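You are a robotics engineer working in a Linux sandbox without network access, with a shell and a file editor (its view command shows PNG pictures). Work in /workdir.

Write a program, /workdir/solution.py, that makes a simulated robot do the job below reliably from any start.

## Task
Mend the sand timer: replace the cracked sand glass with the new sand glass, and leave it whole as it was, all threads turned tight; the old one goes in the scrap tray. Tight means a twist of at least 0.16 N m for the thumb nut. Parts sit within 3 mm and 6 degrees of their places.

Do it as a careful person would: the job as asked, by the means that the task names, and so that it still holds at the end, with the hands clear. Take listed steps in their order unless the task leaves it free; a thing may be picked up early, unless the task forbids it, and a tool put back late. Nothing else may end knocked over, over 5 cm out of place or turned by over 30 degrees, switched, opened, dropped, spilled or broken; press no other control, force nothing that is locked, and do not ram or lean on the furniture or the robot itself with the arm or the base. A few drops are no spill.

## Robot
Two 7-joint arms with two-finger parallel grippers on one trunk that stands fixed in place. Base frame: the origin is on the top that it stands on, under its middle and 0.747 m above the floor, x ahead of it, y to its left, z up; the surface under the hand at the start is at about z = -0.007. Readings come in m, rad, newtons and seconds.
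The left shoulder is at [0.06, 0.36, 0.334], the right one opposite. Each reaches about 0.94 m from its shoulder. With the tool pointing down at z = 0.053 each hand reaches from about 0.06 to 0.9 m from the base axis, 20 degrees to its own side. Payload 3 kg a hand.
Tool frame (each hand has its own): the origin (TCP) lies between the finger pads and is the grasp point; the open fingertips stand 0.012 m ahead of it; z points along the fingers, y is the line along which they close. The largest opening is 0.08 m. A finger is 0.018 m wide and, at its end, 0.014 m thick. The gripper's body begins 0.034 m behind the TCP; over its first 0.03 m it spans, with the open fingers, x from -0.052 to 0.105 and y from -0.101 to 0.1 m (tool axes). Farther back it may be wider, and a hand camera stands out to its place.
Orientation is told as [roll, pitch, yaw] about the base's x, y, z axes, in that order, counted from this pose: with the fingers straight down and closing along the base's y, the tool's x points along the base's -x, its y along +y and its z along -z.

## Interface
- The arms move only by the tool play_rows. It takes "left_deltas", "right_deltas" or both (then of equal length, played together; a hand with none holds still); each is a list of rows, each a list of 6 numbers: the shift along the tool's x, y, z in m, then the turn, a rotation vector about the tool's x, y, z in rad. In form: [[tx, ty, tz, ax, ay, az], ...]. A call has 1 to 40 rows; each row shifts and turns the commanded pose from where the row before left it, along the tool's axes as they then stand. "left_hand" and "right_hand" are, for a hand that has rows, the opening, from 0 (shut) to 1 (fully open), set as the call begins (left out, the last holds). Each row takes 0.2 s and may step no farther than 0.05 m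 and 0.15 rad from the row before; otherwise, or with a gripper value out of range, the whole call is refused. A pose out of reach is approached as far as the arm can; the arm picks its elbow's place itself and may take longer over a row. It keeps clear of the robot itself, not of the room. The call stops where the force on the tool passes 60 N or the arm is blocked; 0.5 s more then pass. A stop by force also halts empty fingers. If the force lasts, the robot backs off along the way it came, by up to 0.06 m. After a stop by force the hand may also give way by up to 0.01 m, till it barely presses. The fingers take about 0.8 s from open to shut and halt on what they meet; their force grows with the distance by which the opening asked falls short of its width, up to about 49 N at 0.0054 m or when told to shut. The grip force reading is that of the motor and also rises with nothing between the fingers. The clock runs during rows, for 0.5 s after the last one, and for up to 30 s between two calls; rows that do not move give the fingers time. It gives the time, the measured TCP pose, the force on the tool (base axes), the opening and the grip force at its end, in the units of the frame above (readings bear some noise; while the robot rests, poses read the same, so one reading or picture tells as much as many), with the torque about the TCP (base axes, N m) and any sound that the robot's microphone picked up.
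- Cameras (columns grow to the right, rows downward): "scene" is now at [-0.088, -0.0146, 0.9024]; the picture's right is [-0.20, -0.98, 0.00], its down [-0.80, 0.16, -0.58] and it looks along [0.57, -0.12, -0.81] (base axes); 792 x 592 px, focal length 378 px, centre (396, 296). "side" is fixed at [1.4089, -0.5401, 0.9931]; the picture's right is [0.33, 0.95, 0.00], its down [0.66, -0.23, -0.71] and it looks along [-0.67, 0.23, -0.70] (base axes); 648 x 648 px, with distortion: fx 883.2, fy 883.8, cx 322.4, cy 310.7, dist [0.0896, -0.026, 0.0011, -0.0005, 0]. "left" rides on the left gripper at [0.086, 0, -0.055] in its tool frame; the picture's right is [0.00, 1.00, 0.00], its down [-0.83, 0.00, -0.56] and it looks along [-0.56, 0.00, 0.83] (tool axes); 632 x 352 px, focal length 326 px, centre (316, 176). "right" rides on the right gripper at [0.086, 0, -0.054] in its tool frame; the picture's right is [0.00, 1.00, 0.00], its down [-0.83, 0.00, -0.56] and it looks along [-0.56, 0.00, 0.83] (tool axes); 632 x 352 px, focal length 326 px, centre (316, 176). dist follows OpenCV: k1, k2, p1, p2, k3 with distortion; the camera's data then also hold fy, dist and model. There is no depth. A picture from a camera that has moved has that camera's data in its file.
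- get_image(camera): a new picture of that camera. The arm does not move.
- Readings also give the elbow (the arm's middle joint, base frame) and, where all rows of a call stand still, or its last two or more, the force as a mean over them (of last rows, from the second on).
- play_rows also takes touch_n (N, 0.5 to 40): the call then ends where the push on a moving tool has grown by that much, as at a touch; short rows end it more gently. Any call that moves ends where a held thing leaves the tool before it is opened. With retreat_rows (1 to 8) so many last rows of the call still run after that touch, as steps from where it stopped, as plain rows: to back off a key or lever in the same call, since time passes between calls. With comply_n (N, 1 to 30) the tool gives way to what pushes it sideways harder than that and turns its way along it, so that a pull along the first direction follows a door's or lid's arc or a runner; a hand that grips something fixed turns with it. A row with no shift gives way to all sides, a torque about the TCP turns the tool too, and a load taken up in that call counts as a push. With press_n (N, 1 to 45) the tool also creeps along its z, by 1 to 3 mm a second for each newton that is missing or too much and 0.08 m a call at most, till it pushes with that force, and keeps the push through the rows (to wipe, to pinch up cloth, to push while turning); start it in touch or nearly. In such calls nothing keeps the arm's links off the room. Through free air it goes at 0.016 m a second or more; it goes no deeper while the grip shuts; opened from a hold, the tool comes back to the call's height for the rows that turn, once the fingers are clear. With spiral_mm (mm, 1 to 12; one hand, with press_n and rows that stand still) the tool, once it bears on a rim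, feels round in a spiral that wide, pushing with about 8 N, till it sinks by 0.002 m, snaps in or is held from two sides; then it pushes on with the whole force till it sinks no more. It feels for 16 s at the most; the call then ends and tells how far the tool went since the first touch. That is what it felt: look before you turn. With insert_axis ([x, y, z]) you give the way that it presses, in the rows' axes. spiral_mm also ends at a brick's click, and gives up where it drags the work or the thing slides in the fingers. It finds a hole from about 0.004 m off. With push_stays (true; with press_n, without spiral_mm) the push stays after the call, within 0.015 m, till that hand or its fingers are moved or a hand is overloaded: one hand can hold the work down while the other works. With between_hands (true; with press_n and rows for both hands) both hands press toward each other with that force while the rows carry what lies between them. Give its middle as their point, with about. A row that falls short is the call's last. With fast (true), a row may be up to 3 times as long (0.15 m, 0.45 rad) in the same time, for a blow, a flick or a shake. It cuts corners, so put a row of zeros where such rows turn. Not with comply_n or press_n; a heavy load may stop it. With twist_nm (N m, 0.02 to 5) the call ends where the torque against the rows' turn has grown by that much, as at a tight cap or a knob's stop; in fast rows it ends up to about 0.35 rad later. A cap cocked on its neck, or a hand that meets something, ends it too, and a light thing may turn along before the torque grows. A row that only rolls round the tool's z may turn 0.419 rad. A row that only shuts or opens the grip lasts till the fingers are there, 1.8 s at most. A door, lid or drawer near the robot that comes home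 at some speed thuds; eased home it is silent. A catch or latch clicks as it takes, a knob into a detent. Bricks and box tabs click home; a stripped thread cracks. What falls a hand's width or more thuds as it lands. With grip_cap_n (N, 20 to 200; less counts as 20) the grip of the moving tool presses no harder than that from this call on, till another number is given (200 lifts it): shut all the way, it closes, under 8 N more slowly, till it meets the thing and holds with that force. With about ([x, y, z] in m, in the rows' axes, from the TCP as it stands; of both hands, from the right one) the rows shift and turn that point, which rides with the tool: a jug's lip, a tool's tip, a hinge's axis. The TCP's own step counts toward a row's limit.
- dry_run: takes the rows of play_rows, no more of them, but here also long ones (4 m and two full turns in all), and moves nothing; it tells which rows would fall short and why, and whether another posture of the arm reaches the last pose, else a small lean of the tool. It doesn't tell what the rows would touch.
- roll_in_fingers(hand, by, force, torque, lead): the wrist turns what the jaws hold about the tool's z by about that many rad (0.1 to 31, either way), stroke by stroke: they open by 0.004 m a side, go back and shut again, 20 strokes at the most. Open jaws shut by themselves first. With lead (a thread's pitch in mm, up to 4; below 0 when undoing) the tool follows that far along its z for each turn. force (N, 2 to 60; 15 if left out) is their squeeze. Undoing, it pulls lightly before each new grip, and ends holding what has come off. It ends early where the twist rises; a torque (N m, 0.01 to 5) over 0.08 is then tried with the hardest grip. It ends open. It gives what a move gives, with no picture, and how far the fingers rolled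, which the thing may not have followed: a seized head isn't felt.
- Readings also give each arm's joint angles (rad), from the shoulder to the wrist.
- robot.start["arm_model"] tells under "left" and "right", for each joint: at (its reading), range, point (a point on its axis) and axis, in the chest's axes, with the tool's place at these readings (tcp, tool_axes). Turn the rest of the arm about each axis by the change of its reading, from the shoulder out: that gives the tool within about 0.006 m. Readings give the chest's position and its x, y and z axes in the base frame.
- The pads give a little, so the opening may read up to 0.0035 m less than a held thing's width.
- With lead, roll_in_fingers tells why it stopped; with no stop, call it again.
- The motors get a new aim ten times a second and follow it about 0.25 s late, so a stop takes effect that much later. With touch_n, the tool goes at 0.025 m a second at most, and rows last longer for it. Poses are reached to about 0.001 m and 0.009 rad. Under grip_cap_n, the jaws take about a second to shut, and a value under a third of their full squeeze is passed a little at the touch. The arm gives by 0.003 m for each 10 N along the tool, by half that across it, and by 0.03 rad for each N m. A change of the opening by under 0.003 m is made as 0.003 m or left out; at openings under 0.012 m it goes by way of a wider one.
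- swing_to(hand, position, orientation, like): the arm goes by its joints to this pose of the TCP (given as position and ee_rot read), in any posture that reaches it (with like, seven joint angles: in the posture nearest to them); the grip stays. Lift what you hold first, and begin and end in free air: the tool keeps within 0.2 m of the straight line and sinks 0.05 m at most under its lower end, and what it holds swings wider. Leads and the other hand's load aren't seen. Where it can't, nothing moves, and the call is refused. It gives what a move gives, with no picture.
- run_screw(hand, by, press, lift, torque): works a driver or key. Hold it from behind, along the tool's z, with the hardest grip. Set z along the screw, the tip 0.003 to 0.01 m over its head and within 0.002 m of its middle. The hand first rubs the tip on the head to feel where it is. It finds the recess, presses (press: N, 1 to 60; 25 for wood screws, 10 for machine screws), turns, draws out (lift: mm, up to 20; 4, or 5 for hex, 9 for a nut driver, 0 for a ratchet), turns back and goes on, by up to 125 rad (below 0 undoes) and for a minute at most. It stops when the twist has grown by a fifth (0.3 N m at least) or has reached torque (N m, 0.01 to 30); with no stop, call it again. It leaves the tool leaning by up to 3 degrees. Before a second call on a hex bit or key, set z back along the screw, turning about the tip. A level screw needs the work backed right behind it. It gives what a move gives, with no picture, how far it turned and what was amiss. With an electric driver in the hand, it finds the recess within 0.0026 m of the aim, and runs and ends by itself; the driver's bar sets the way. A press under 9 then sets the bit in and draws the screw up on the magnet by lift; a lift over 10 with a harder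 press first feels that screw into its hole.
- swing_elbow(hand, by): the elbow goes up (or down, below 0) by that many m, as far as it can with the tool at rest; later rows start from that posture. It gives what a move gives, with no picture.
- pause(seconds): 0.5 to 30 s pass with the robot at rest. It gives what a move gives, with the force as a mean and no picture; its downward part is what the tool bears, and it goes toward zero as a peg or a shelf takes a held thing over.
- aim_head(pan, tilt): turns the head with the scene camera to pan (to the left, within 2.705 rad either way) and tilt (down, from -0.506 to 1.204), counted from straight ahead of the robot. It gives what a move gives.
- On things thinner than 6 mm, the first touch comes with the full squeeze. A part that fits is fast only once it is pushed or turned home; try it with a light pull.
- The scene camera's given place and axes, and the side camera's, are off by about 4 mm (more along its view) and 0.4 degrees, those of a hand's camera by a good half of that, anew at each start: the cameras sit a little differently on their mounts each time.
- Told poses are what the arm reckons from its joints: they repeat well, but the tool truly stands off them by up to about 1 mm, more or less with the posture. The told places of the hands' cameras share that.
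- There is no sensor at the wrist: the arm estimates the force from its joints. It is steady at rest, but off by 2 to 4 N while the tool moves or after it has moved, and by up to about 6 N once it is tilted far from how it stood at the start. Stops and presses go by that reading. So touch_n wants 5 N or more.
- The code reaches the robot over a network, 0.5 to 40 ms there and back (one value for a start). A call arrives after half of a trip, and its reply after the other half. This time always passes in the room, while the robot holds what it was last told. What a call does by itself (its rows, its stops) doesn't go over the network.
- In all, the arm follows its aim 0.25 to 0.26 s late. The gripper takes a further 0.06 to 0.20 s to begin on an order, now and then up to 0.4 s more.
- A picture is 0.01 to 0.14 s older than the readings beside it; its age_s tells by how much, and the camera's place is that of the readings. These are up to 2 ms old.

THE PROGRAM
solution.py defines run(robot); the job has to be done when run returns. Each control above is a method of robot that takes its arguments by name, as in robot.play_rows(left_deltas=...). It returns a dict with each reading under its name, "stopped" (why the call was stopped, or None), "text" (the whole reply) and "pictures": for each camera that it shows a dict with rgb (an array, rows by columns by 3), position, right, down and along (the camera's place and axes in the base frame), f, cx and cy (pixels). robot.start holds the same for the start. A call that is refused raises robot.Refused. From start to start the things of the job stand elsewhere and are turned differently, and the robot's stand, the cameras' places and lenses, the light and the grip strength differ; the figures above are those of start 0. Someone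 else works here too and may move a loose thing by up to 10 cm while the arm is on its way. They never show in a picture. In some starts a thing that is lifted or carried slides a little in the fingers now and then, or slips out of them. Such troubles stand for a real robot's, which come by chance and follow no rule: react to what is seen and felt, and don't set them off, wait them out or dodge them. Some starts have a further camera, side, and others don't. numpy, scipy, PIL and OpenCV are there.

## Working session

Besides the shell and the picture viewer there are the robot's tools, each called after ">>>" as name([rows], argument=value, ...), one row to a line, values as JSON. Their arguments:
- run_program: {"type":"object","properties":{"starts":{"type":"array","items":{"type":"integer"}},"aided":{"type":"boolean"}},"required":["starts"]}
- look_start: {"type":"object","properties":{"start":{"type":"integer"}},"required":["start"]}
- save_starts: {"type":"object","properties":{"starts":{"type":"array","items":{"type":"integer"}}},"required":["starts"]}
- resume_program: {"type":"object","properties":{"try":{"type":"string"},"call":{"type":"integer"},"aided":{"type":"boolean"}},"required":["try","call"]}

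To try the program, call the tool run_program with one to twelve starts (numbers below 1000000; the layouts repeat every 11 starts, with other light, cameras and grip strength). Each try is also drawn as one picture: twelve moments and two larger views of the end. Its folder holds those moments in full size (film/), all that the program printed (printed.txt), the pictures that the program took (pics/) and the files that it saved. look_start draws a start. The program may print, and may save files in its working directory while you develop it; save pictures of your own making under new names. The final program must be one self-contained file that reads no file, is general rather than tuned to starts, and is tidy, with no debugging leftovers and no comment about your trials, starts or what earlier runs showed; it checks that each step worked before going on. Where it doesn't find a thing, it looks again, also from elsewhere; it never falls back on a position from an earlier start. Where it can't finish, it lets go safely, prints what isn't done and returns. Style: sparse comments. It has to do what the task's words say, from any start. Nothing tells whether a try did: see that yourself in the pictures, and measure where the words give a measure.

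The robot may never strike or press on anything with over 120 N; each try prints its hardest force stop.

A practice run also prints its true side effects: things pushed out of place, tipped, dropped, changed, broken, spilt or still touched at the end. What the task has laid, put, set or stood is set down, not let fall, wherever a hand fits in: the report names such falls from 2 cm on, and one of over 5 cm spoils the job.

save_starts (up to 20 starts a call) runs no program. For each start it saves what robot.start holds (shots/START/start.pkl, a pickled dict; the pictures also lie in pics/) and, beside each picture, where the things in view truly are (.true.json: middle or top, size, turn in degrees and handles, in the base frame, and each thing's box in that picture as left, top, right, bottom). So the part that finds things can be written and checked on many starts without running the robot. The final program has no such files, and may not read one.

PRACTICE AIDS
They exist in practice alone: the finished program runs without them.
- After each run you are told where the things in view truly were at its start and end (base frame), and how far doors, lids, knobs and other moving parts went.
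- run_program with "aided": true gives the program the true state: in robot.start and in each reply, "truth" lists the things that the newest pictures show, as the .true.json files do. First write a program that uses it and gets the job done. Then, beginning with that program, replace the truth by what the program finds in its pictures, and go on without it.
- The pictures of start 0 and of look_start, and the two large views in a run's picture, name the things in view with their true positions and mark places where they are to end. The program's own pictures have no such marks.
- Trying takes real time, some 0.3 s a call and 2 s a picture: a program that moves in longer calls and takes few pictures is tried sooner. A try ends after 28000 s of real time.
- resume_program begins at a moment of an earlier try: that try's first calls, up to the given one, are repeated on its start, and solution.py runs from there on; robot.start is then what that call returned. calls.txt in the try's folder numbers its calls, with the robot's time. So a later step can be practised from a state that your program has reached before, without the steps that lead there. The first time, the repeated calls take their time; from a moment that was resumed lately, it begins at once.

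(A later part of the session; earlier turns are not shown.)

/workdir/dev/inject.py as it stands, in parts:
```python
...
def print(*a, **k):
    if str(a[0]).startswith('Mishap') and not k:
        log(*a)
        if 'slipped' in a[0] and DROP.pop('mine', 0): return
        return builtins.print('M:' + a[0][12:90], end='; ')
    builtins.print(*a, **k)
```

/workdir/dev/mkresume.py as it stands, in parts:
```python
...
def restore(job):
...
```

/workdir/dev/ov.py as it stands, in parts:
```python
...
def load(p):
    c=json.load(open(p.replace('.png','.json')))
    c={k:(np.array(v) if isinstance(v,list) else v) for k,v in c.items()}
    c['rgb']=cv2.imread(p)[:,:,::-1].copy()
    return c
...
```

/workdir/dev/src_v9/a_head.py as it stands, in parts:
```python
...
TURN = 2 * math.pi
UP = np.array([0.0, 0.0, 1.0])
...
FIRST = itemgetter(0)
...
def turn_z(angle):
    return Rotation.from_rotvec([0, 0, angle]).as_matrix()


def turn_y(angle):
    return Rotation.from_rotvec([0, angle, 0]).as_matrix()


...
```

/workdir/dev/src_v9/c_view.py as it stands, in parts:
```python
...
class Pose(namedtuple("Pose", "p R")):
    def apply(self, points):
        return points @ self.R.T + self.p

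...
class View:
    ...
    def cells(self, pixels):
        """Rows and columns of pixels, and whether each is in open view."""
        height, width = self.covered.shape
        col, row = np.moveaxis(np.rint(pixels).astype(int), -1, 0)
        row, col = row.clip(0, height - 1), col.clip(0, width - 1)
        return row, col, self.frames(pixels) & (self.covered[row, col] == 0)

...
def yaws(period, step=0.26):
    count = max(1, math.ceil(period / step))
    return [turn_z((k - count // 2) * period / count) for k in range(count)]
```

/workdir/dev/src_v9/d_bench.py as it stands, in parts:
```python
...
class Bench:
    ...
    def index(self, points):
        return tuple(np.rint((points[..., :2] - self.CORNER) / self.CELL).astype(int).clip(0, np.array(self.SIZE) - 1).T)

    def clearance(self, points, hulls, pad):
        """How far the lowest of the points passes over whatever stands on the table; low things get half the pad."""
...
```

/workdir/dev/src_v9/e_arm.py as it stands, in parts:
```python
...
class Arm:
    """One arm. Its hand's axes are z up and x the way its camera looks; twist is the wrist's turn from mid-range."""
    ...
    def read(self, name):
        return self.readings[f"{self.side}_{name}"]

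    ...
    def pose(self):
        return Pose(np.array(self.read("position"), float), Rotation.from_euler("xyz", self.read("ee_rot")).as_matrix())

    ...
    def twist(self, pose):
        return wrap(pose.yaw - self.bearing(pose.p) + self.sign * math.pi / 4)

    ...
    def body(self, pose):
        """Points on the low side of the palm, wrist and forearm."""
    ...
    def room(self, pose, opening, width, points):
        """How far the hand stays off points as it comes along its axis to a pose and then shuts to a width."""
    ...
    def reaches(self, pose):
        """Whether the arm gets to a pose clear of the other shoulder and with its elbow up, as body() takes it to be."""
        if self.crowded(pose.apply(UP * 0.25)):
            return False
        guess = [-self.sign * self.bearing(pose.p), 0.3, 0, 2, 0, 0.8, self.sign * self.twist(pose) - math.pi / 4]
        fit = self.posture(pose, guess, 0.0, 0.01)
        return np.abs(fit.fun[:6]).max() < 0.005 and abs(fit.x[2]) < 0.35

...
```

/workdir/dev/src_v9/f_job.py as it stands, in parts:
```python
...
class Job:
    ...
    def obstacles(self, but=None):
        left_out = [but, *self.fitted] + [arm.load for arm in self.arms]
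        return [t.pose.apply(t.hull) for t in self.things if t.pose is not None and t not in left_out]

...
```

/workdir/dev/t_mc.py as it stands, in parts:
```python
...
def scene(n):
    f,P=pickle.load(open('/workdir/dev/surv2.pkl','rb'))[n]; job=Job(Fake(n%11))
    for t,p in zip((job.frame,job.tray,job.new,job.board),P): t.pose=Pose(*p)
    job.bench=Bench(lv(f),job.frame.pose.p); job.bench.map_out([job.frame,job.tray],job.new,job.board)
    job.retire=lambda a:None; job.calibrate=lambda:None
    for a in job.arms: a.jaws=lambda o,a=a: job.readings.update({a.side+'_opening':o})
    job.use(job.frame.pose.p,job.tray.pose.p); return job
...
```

```bash
cd /workdir; for s in 72 73 71; do echo "=== $s"; grep -n -E "INJECTED|> (pick_up|roll_out|lay_down)|HUNT 1|Mishap|= locate" runs/053_start$s/log.txt | cut -c1-170 | tail -${N:-16}; ls runs/053_start$s/case* | tail -3; done; cat v/pic.py; cat dev/mkresume.py; cat dev/t_roll.py
```

```text
=== 72
949: = locate first thumb nut 0.2 -> [446.6,-209.3,12.2]y179.7t171.5 
952: > pick_up first thumb nut (5.314 [446.0,-210.3,12.9]y63.6t17.9 0.023 0.037 [0.9,0.0,-1.1]y180.0t170.0)
1015:  HUNT 1 first s0.59 e5.7 t99/131 r153 z16 4s
1016: = locate first thumb nut 0.2 -> [445.7,-218.5,15.3]y-117.2t99.2 
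1019: > pick_up first thumb nut (3.583 [452.0,-204.7,18.9]y65.5t4.2 0.023 0.037 [-14.9,0.0,-4.7]y180.0t95.0)
1088:  HUNT 1 first s0.58 e5.6 t102/131 r153 z16 4s
1089: = locate first thumb nut 0.2 -> [455.7,-213.8,14.8]y155.2t102.8 
1097: > pick_up first thumb nut (0.1638 [446.5,-210.2,23.5]y-120.0t5.0 0.023 0.08 [1.3,0.0,-20.9]y0.0t5.0)
1165:  HUNT 1 first s0.53 e3.5 t99/131 r155 z16 8s
1219:  HUNT 1 first s0.52 e2.6 t87/131 r155 z16 8s
1265:  HUNT 1 first s0.56 e6.4 t174/131 r155 z16 16s
1266: = locate first thumb nut 0.2 -> [451.8,-212.7,11.9]y-179.9t174.4 
1274: > pick_up first thumb nut (8.263 [451.5,-214.4,7.2]y-111.0t14.6 0.023 0.037 [-2.7,0.0,4.1]y180.0t165.0)
1340:  HUNT 1 first s0.55 e5.9 t173/131 r156 z16 9s
1341: = locate first thumb nut 0.2 -> [451.4,-213.5,12.2]y179.9t174.0 
1344: > pick_up first thumb nut (10.24 [451.4,-214.3,7.6]y-112.9t14.9 0.023 0.037 [-1.8,0.0,4.3]y180.0t170.0)
runs/053_start72/case0616.pkl
runs/053_start72/case0639.pkl
runs/053_start72/case0654.pkl
=== 73
1115: INJECTED DROP third thumb nut
1122:Mishap: the third thumb nut slipped out of the fingers
1175:  HUNT 1 third s0.75 e0.9 t89/90 r72 z12 3s
1176: = locate third thumb nut 0.2 -> [436.9,187.4,6.4]y-60.1t89.8 
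1184: > roll_out third thumb nut
runs/053_start73/case0538.pkl
runs/053_start73/case0550.pkl
=== 71
1023:  HUNT 1 secon s0.85 e1.1 t0/0 r229 z10 5s
1043:  HUNT 1 secon s0.92 e1.3 t0/0 r229 z10 3s
1044: = locate second thumb nut 0.06 -> [700.0,-179.9,-4.7]y0.0t0.4 
1409: INJECTED DROP top plate
1416:Mishap: the top plate slipped out of the fingers
1471:  HUNT 1 top p s0.76 e0.2 t0/0 r0 z164 11s
1472: = locate top plate 0.2 -> [478.9,-204.1,145.8]y-0.0t0.2 
1566: INJECTED DROP cup
1573:Mishap: the cup slipped out of the fingers
1621:  HUNT 1 cup s1.06 e1.1 t0/0 r2 z145 12s
1622: = locate cup 0.2 -> [479.0,-203.6,134.8]y-0.0t0.9 
1735:  INJECTED DROP cracked glass
1742:Mishap: the cracked glass slipped out of the fingers
1800:   HUNT 1 crack s0.44 e1.1 t91/90 r114 z24 15s
1801:  = locate cracked glass 0.2 -> [320.1,-171.6,20.8]y137.9t91.0 
1838:  > roll_out cracked glass
runs/053_start71/case0751.pkl
runs/053_start71/case0815.pkl
runs/053_start71/case0831.pkl
import json,glob
def pic(run,n):
    P=[p for p in json.load(open(f'/workdir/runs/{run}/pics.json')) if p['name']=='get_image']
    F=sorted((f for f in glob.glob(f'/workdir/runs/{run}/pics/*.png') if not f.split('/')[-1].startswith('000_')),key=lambda f:int(f.split('/')[-1].split('_')[0]))
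    F=F[len(F)-len(P):]
    i=min(range(len(P)),key=lambda i:abs(P[i]['n']-n)); return F[i],P[i]
if __name__=='__main__':
    import sys; from mont import mont
    ns=list(map(int,sys.argv[3:])); mont([pic(sys.argv[1],n)[0] for n in ns],int(sys.argv[2]),'/tmp/m.png',1,[str(pic(sys.argv[1],n)[1]['n']) for n in ns])
import sys,pickle,json,zlib,base64,numpy as np
run,case=sys.argv[1:3]
d=pickle.load(open(f'/workdir/runs/{run}/case{int(case):04d}.pkl','rb'))
L=lambda p: None if p is None else [np.array(x).tolist() for x in p]
s=dict(poses={k:L(v) for k,v in d['poses'].items()},fitted={k:float(v) for k,v in d['fitted'].items()},z=float(d['z']),side=d['side'],part=d['part'],found=L(d['found']),
       room=np.round(d['room'].astype(float),3).tolist(),heights=np.round(d['heights'].astype(float),3).tolist(),mounts=json.load(open(f'/workdir/runs/{run}/mounts.json')))
blob=base64.b64encode(zlib.compress(json.dumps(s).encode())).decode()
open('/workdir/dev/m_resume.py','w').write(f'''
import zlib, base64
S = json.loads(zlib.decompress(base64.b64decode("{blob}")))
def restore(job):
    P = lambda p: p and Pose(np.array(p[0]), np.array(p[1]))
    by = {{t.name: t for t in job.things}}
    for k, v in S['poses'].items(): by[k].pose = P(v)
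    job.fitted = {{by[k]: v for k, v in S['fitted'].items()}}
    b = job.bench = Bench.__new__(Bench); b.z = S['z']; b.room = np.array(S['room']); b.heights = np.array(S['heights'])
    b.edge = ndimage.distance_transform_edt(ndimage.binary_closing(b.room > 0, disc(15))) * b.CELL
    b.cells = np.stack(np.meshgrid(*map(np.arange, b.SIZE), [0], indexing="ij"), -1)[:, :, 0] * b.CELL + np.r_[b.CORNER, b.z]
    for a in job.arms:
        a.mount = P(S['mounts'][a.side]); a.calibrated = bool(np.abs(a.mount.p).max() > 0)
        if a.side == S['side']: job.arm = a
    job.home = job.frame.pose
    part = by[S['part']]; part.astray = True; part.pose = P(S['found'])
    return part
def main(job):
    part = restore(job)
    try: {sys.argv[3]}
    finally: job.persist(job.unload); job.persist(job.leave); print(job.undone())
''')
exec(open('/workdir/dev/t_mc.py').read().split("def best")[0])
import json
exec(open('/workdir/dev/m_resume.py').read().split('def main')[0])
job=scene(8); view=job.bench.view; part=restore(job); job.bench.view=view
print(part.pose.apply(UP*.058), part.pose.R[:,2])
m=part.pose.apply(UP*.058); i,j=job.bench.index(m)
h=job.best_hold(part,job.arms); print(h and (job.arm.side,h.cost,h.hand.p,h.hand.tilt,h.opening,h.width))
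h=job.stroking(part,np.array([0.876,0.482,0]),0.044); print(job.arm.side,h.p,h.tilt)
```

```bash
cd /workdir/v; python pic.py 053_start72 2 645 648 651 654; cp /tmp/m.png /tmp/m72.png; python pic.py 053_start73 2 541 544 547 550; cp /tmp/m.png /tmp/m73.png; python - <<'E'
import cv2,numpy as np
a,b=cv2.imread('/tmp/m72.png'),cv2.imread('/tmp/m73.png')
cv2.imwrite('/tmp/m.png',np.vstack([a,b]))
E
cat ../dev/t_mc.py
```

```text
exec(open('/workdir/dev/surv.py').read())
import time,os
def files():
    F={}
    for f in sorted(glob.glob('/workdir/runs/0[24]*/pics/00[3-6]_scene.png')): F[int(f.split('_start')[1].split('/')[0])]=f
    return F
def cache(n):
    f=files()[n]; job=surveyed(n,f); return f,[tuple(t.pose) for t in (job.frame,job.tray,job.new,job.board)]
def scene(n):
    f,P=pickle.load(open('/workdir/dev/surv2.pkl','rb'))[n]; job=Job(Fake(n%11))
    for t,p in zip((job.frame,job.tray,job.new,job.board),P): t.pose=Pose(*p)
    job.bench=Bench(lv(f),job.frame.pose.p); job.bench.map_out([job.frame,job.tray],job.new,job.board)
    job.retire=lambda a:None; job.calibrate=lambda:None
    for a in job.arms: a.jaws=lambda o,a=a: job.readings.update({a.side+'_opening':o})
    job.use(job.frame.pose.p,job.tray.pose.p); return job
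def parkall(job,parts):
    for p in parts:
        job.fitted.pop(p); job.put=lambda part,place,h: setattr(part,'pose',upright(place)); job.park(p)
def best(job,part,k):
    job.use(part.pose.p)
    try: return job.best_hold(part,sorted(job.arms,key=lambda a:a is job.arm,reverse=k%4<2))
    except Stuck: return None
def story(job,part):
    s=''
    for k in range(9):
        if part.pose.tilt<0.05 and job.handy(part): return s+'.'
        o=best(job,part,k)
        if not o:
            got=[]; st=job.stroking
            def spy(p,away,op): st(p,away,op); got.append(away); raise KeyError
            job.stroking=spy
            try: job.roll_out(part)
            except KeyError: part.pose=Pose(part.pose.p+got[0]*part.radius*1.2,part.pose.R); s+='~'; continue
            except Stuck: return s+'X'
            finally: del job.stroking
        arm=job.arm; arm.load,arm.held=part,o.held; got=[]
        def stop(h): got.append(h); raise KeyError
        job.travel=stop
        try: job.lay_down(part)
        except KeyError: pass
        except Stuck: arm.load=None; return s+'R'
        arm.load=None; P=got[0]@o.held; a=P.R[:,2]; t=round(P.tilt/(math.pi/2))*math.pi/2
        R=turn_z(math.atan2(a[1],a[0]))@turn_y(t); m=P.apply(UP*part.height/2)-R[:,2]*part.height/2
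        part.pose=Pose(np.r_[m[:2],job.bench.z-(part.skin@R[2]).min()],R); s+=arm.side[0]
    return s+'L'
def one(n):
    rng=np.random.default_rng(n+SEED); job=scene(n); out=[]; main=job.arm; t0=time.time(); job.put=lambda part,place,h: setattr(part,'pose',upright(place))
    for part,before,tilts in ((job.nuts[0],[],(0,0,90,90,180)),(job.cup,job.nuts[1:]+[job.plate],(0,0,180)),(job.old,[],(90,90,90,68)),(job.new,[],(90,90,90,68))):
        job.arm=main; parkall(job,before); job.fitted.pop(part,0); r=[]
        if part in (job.old,job.new): to=(job.tray if part is job.old else job.new).pose.p
        else: job.park(part); to=part.pose.p
        for tilt in tilts:
            job.frame.pose=upright(job.frame.pose.p,rng.uniform(0,6.28))
            while True:
                R=turn_z(rng.uniform(0,6.28))@turn_y(math.radians(tilt)); p=job.frame.pose.p+np.r_[rng.uniform(-.2,.2,2),-(part.skin@R[2]).min()]
                sk=Pose(p,R).apply(part.skin); g=np.linalg.norm((sk-job.frame.pose.p)[:,:2],axis=1).min()-0.058
                if 0<g<0.025 and unit((sk.mean(0)-job.frame.pose.p)*FLAT)@unit((to-job.frame.pose.p)*FLAT)>0.6 and cKDTree(job.others(part)).query(sk)[0].min()>0.001 and job.bench.heights[job.bench.index(sk)].max()<0.03: break
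            part.pose=Pose(p,R); job.arm=main; r.append('%d/%d%s'%(tilt,g*1000,story(job,part)))
        out.append(' '.join(r)); job.fitted[part]=0; part.pose=None; job.arm=main
        if part is job.old: job.fitted.pop(part); part.pose=job.tray.pose
        elif part is not job.new: parkall(job,[part])
    return '%d: %s (%ds)'%(n,' | '.join(out),time.time()-t0)
SEED=0
if __name__=='__main__':
    from multiprocessing import Pool
    with Pool(2) as P:
        if not os.path.exists('/workdir/dev/surv2.pkl'): pickle.dump(P.map(cache,range(11)),open('/workdir/dev/surv2.pkl','wb'))
        for l in P.imap(one,range(11)): print(l,flush=True)
```

View /tmp/m.png

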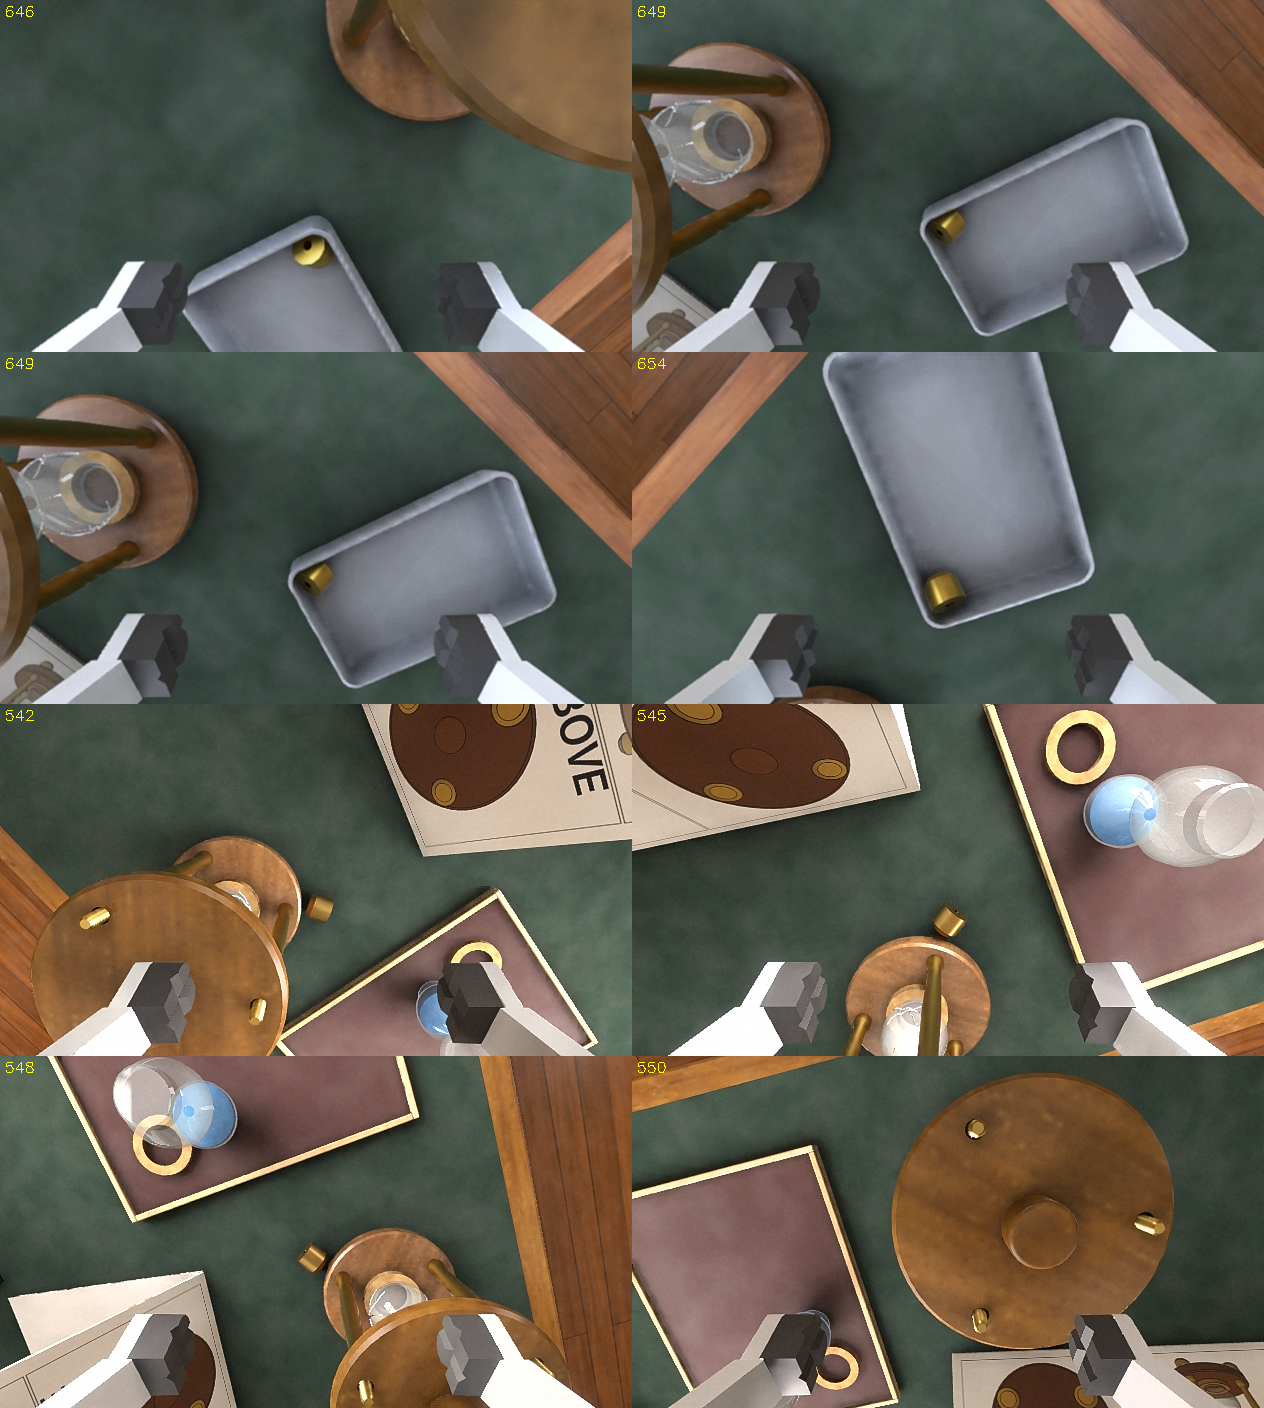

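```bash
cd /workdir; export OMP_NUM_THREADS=1 OPENBLAS_NUM_THREADS=1; cat dev/surv.py | head -30; cat > dev/t_block.py <<'E'
exec(open('/workdir/dev/t_mc.py').read().split("def best")[0])
import json,sys
exec(open('/workdir/dev/m_resume.py').read().split('def main')[0])
job=scene(int(sys.argv[1])%11); view=job.bench.view; part=restore(job); job.bench.view=view
m=part.pose.apply(UP*part.height/2); print('part',m.round(3),'axis',part.pose.R[:,2].round(2),'frame',job.frame.pose.p.round(3),'new',job.new.pose.p.round(3),'tray',job.tray.pose.p.round(3),job.tray.pose.yaw)
i,j=job.bench.index(m)
H=(job.bench.heights[i-24:i+3:2,j-24:j+25:2]*100).astype(int)
print('x rows from',job.bench.cells[i-24,j-24][:2]); print('\n'.join(' '.join('%2d'%v if v else ' .' for v in r) for r in H))
others=job.others(part); hulls=job.obstacles(part)
top=np.r_[m[:2],part.pose.apply(part.skin)[:,2].max()]
ground=job.bench.z+ndimage.minimum_filter(job.bench.heights,3)
for arm in job.arms:
    res=[]
    for d in np.arange(0,360,20):
        for lean in np.arange(0,1.0,0.1):
            for R in yaws(TURN,TURN/12):
                R=turn_z(math.radians(d))@turn_y(lean)@R; h=Pose(top+R[:,2]*.012+UP*.01,R); b=arm.body(h)
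                r=(arm.room(h,0,0,others),(b[:,2]-ground[job.bench.index(b)]).min()+.008,job.bench.clearance(b[len(Arm.PALM):],hulls,.004),b[:,2].min()-job.bench.z)
                res.append((min(r),d,lean,r,h))
    res.sort(key=FIRST,reverse=True); n=0
    print(arm.side,sum(r[0]>-.001 for r in res),'of',len(res))
    for r in res[:60]:
        if abs(arm.twist(r[4]))<Arm.TWIST and arm.reaches(r[4]):
            print('  ',r[1],round(r[2],1),np.round(r[3],3),'twist %.1f'%arm.twist(r[4])); n+=1
            if n>3: break
E
for x in "73 550" "71 831"; do set -- $x; python dev/mkresume.py 053_start$1 $2 "job.persist(job.recover, part)"; python dev/t_block.py $1; done
```

```text
exec(open('/workdir/dev/vis.py').read())
class Fake:
    Refused=Exception
    def __init__(s,n):
        s.start=pickle.load(open(f'/workdir/shots/{n}/start.pkl','rb'))
def surveyed(n,f=None):
    f=f or sorted(glob.glob(f'/workdir/runs/02[01]_start{n}/pics/004_scene.png'))[0]
    job=Job(Fake(n%11)); job.retire=lambda a:None; job.head_view=lambda pan=None: lv(f)
    job.survey(); return job
PX=400
def topview(job,ext=(0.0,0.95,-0.75,0.65)):
    xs=np.arange(ext[1],ext[0],-1/PX); ys=np.arange(ext[3],ext[2],-1/PX)
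    P=np.stack(np.meshgrid(xs,ys,[job.bench.z],indexing='ij'),-1)[:,:,0]
    u=job.bench.view.project(P).astype(np.float32)
    im=cv2.remap(job.bench.view.rgb[:,:,::-1],u[...,0],u[...,1],cv2.INTER_LINEAR)
    px=lambda p:(int((ext[3]-p[1])*PX),int((ext[1]-p[0])*PX))
    return np.ascontiguousarray(im),P,px
def outl(im,m,c):
    cv2.drawContours(im,cv2.findContours(np.uint8(m),cv2.RETR_LIST,cv2.CHAIN_APPROX_NONE)[0],-1,c,1)
def quick(n):
    f,P=pickle.load(open('/workdir/dev/surv.pkl','rb'))[n]
    job=Job(Fake(n%11))
    for t,p in zip((job.frame,job.tray,job.new),P): t.pose=Pose(*p)
    job.bench=Bench(lv(f),job.frame.pose.p); job.bench.map_out([job.frame,job.tray],[job.new]); return job
part [0.442 0.179 0.006] axis [ 0.5  -0.87  0.  ] frame [ 0.495  0.128 -0.006] new [0.417 0.321 0.002] tray [ 0.492 -0.222 -0.006] -1.3444361253183448
x rows from [ 0.2  -0.06]
23 24 26 26 28 28 28 28 28 28 28 28 28 28 26  6  .  .  . 18 22 28 28 28 28
19 20 21 22 23 24 25 24 26 28 28 28 28 28 25 19  .  .  .  . 13 16 28 28 28
14 15 16 17 19 20 20 20 21 24 26 25 25 25 24 19 13  .  .  .  .  . 11 22 28
 9 10 11 12 14 15 16 16 16 19 21 21 20 23 20 19 13  6  .  .  .  .  .  6  6
 5  6  7  8  9 10 11 12 10 14 16 17 16 17 18 17 13  7  .  .  .  .  .  .  .
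 .  1  2  3  5  6  7  8  6  9 11 12 13 12 13 13 11  7  1  .  .  .  .  .  .
 .  .  .  .  .  1  2  3  2  1  6  8  9  8  8 11  8  6  1  .  .  .  .  .  .
 .  .  .  .  .  .  .  .  .  .  .  3  4  4  4  4  5  4  .  .  .  .  .  .  .
 .  .  .  .  .  .  .  .  .  .  .  .  .  1  .  .  3  .  .  .  .  .  .  .  .
 .  .  .  .  .  .  .  .  .  .  .  .  .  .  .  .  .  .  .  .  .  .  .  .  .
 .  .  .  .  .  .  .  .  .  .  .  .  .  .  .  .  .  .  .  .  .  .  .  .  .
 .  .  .  .  .  .  .  .  .  .  .  .  .  .  .  .  .  .  .  .  .  .  .  .  .
 .  .  .  .  .  .  .  .  .  .  .  .  .  .  .  .  .  .  .  .  .  .  .  .  .
 .  .  .  .  .  .  .  .  .  .  .  .  .  .  .  .  .  .  .  .  .  .  .  .  .
left 6 of 2160
   120 0.6 [0.001 0.02  0.017 0.017] twist 0.2
   80 0.7 [0.001 0.013 0.051 0.005] twist -0.5
   80 0.5 [0.001 0.031 0.099 0.023] twist 0.6
   80 0.6 [0.001 0.025 0.092 0.017] twist -0.5
right 1 of 2160
   220 0.7 [-0.007  0.005 -0.009  0.005] twist -1.0
   220 0.7 [-0.01   0.005 -0.009  0.044] twist 2.1
   60 0.6 [-0.011  0.006 -0.009  0.051] twist -0.7
   100 0.4 [-0.002  0.023 -0.015  0.035] twist -2.1
part [ 0.364 -0.21   0.02 ] axis [ 0.75 -0.66 -0.02] frame [ 0.478 -0.204 -0.006] new [0.347 0.01  0.002] tray [ 0.757 -0.345 -0.006] -1.2545724237538838
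x rows from [ 0.12 -0.45]
28 28 28 28 28 28 28 28 28 28 28 28 28 28 28 28 28 28 28 28 28  .  .  .  .
28 28 28 28 28 28 28 28 28 28 28 28 28 28 28 28 28 28 28 28 22  .  .  .  .
28 28 28 28 28 28 28 28 28 28 28 28 28 28 28 28 28 28 28 23  .  .  .  .  .
28 28 28 28 28 28 28 28 28 28 28 28 28 28 28 28 28 28 19 14  .  .  .  .  .
25 25 24 24 24 28 28 28 28 28 28 28 28 28 28 28 28 24 15  6  .  .  .  .  .
19 19 18 18 28 28 28 28 28 28 28 28 28 28 28 28 24 11  6  .  .  .  .  .  .
14 14 14 24 28 28 28 28 28 28 28 28 28 28 28 25 16  4  .  .  .  .  .  .  .
 9  9 20 24 28 28 28 28 28 28 28 28 28 28 26 16  1  .  .  .  .  .  .  .  .
 4 17 20 28 28 28 28 28 28 28 28 28 28 26 17  8  .  .  .  .  .  .  .  .  .
14 16 28 28 28 28 28 28 28 28 28 28 26 18  8  .  .  .  .  .  .  .  .  .  .
13 28 28 28 28 28 28 28 28 28 28 28 19  9  .  .  .  .  .  .  .  .  .  .  .
28 28 28 28 28 28 28 28 28 28 26 18 10  1  .  .  .  .  .  .  .  .  .  .  .
28 28 28 28 28 28 28 27 25 24 19  9  1  .  .  .  .  .  .  .  .  .  .  .  .
28 28 28 28 26 25 24 23 22 20 10  2  .  .  .  .  .  .  .  .  .  .  .  .  .
left 0 of 2160
   60 0.4 [-0.014 -0.007 -0.02   0.068] twist -0.2
   60 0.4 [-0.012  0.021 -0.02   0.069] twist -0.8
   40 0.3 [-0.021 -0.003 -0.022  0.081] twist -0.6
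   60 0.6 [-0.027  0.045 -0.025  0.043] twist -0.2
right 0 of 2160
   80 0.8 [-0.008  0.023 -0.01   0.015] twist 2.1
   80 0.9 [-0.013  0.013  0.009  0.005] twist 2.0
   80 0.9 [-0.001 -0.014  0.009  0.008] twist -1.4
   80 0.9 [-0.02  -0.011  0.009  0.024] twist -0.6
```

```bash
cd /workdir; export OMP_NUM_THREADS=1 OPENBLAS_NUM_THREADS=1; python - <<'E'
import pickle,glob,numpy as np,math
for run in sorted(glob.glob('runs/053_start*')):
    F=sorted(glob.glob(run+'/case*.pkl'))
    for f in (F[:1]+F[-1:] if '72' in run else F[:1]):
        d=pickle.load(open(f,'rb')); out=[]
        for name,key in (('scrap tray','scrap'),('spares board','spares')):
            t=[t for v in d['views'] for t in v['truth'] or [] if key in t['name']]
            if t and d['poses'][name]:
                p,R=d['poses'][name]; c=t[0].get('centre') or t[0].get('top')
                out.append('%s %s yaw %.1f'%(key,((p-c)*1000).round(0)[:2],(math.degrees(math.atan2(R[1,0],R[0,0]))-t[0]['yaw']+45)%90-45))
        print(f[5:],*out)
E
grep -n -A12 "> pick_up" runs/053_start72/log.txt | grep -E "pick_up|= lower|_hand=0 " | sed 's/ F \[.*\] o/ o/' | cut -c1-150 | head -24; cat dev/t_hunt2.py
```

```text
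053_start67/case0528.pkl scrap [-1.  1.] yaw 1.2
053_start68/case0302.pkl scrap [-1. -1.] yaw -1.0 spares [-5. -6.] yaw -1.0
053_start69/case0561.pkl scrap [6. 0.] yaw -0.1 spares [12.  8.] yaw -0.2
053_start70/case0293.pkl
053_start71/case0399.pkl scrap [3. 2.] yaw 0.1 spares [-6. -4.] yaw 0.0
053_start72/case0277.pkl scrap [3. 2.] yaw -0.4
053_start72/case0654.pkl scrap [12.  3.] yaw 2.6
053_start73/case0538.pkl scrap [2. 1.] yaw -1.0 spares [-1. -3.] yaw 0.4
053_start74/case0272.pkl scrap [2. 2.] yaw -2.1 spares [-2. -4.] yaw 0.2
053_start75/case0276.pkl scrap [2. 1.] yaw -0.5 spares [-7. -6.] yaw -0.1
053_start76/case0553.pkl scrap [4. 2.] yaw -0.0
053_start77/case0287.pkl scrap [-6. -0.] yaw 0.7 spares [ 0. -5.] yaw -0.3
652: > pick_up first thumb nut (0.006471 [439.8,-203.3,9.1]y60.0 0.023 0.08 [0.0,0.0,-16.5]y0.0)
662-  = lower [439.8,-203.3,9.1]y60.0 [0.0,0.0,1000.0] -> -0.0001991 
663-  . 314 t541 r 1 [0.0,0.0,0.0] 0.00 _hand=0 > p [440.5,-203.0,9.1] [-0.2,0.3,60.2] o32.1 g37
725: > pick_up first thumb nut (4.31 [442.9,-209.3,13.0]y84.2t15.3 0.023 0.037 [0.9,0.0,-1.1]y180.0t170.0)
803: > pick_up first thumb nut (7.703 [442.9,-210.0,12.5]y-89.5t21.0 0.023 0.037 [-1.7,0.0,-1.3]y180.0t160.0)
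815-  = lower [442.9,-210.0,12.5]y-89.5t21.0 [-119.8,-338.2,933.4] -> 0.0281 
884: > pick_up first thumb nut (2.231 [441.7,-209.1,18.6]y69.4t11.7 0.023 0.037 [-5.0,0.0,-5.6]y180.0t95.0)
894-  = lower [441.7,-209.1,18.6]y69.4t11.7 [71.7,190.5,979.1] -> -0.001227 
895-  . 428 t777 r 1 [0.0,0.0,0.0] 0.00 _hand=0 > p [442.3,-208.9,17.5] [-0.5,11.6,69.3] o30.2 g37
952: > pick_up first thumb nut (5.314 [446.0,-210.3,12.9]y63.6t17.9 0.023 0.037 [0.9,0.0,-1.1]y180.0t170.0)
961-  = lower [446.0,-210.3,12.9]y63.6t17.9 [-201.8,-231.7,951.6] -> 0.0005961 
962-  . 460 t850 r 1 [0.0,0.0,0.0] 0.00 _hand=0 > p [446.2,-209.8,13.8] [-4.6,-17.4,63.9] o30.8 g37
1019: > pick_up first thumb nut (3.583 [452.0,-204.7,18.9]y65.5t4.2 0.023 0.037 [-14.9,0.0,-4.7]y180.0t95.0)
1097: > pick_up first thumb nut (0.1638 [446.5,-210.2,23.5]y-120.0t5.0 0.023 0.08 [1.3,0.0,-20.9]y0.0t5.0)
1107-  = lower [446.5,-210.2,23.5]y-120.0t5.0 [-43.6,-75.5,996.2] -> 0.0001034 
1108-  . 531 t1002 l 1 [0.0,0.0,0.0] 0.00 _hand=0 > p [446.7,-210.4,24.2] [1.0,4.8,-119.7] o29.6 g36
1274: > pick_up first thumb nut (8.263 [451.5,-214.4,7.2]y-111.0t14.6 0.023 0.037 [-2.7,0.0,4.1]y180.0t165.0)
1286-  = lower [451.5,-214.4,7.2]y-111.0t14.6 [-173.6,-182.0,967.9] -> 0.03118 
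1344: > pick_up first thumb nut (10.24 [451.4,-214.3,7.6]y-112.9t14.9 0.023 0.037 [-1.8,0.0,4.3]y180.0t170.0)
# second-stage cases, seeded by the case before
exec(open('/workdir/dev/t_hunt.py').read().split("def one")[0])
def one(a):
    prev,d=a; job,part,views,c=setup(d); t0=time.time(); out=[]
    for g in ((),[Pose(*prev['found'])]):
        s,pose=job.hunt(part,views,d['places'],g); m=pose.apply(UP*part.height/2)
        t=min(c,key=lambda t:np.linalg.norm(m-t['centre'])) if c else dict(centre=[0,0,0],tilt=-1)
        out.append('s%.2f e%.1f t%d/%d'%(s,np.linalg.norm(m-t['centre'])*1000,math.degrees(pose.tilt),t['tilt']))
    return '%s %s %s'%(d['id'],part.name[:5],' | '.join(out))
if __name__=='__main__':
    from multiprocessing import Pool
    D=list(cases(sys.argv[1])); D=[(p,d) for p,d in zip(D,D[1:]) if d['places'][0][1]<0.02 and any(a in d['part'] for a in sys.argv[2:])]
    with Pool(2) as P:
        for l in P.imap(one,D): print(l,flush=True)
```

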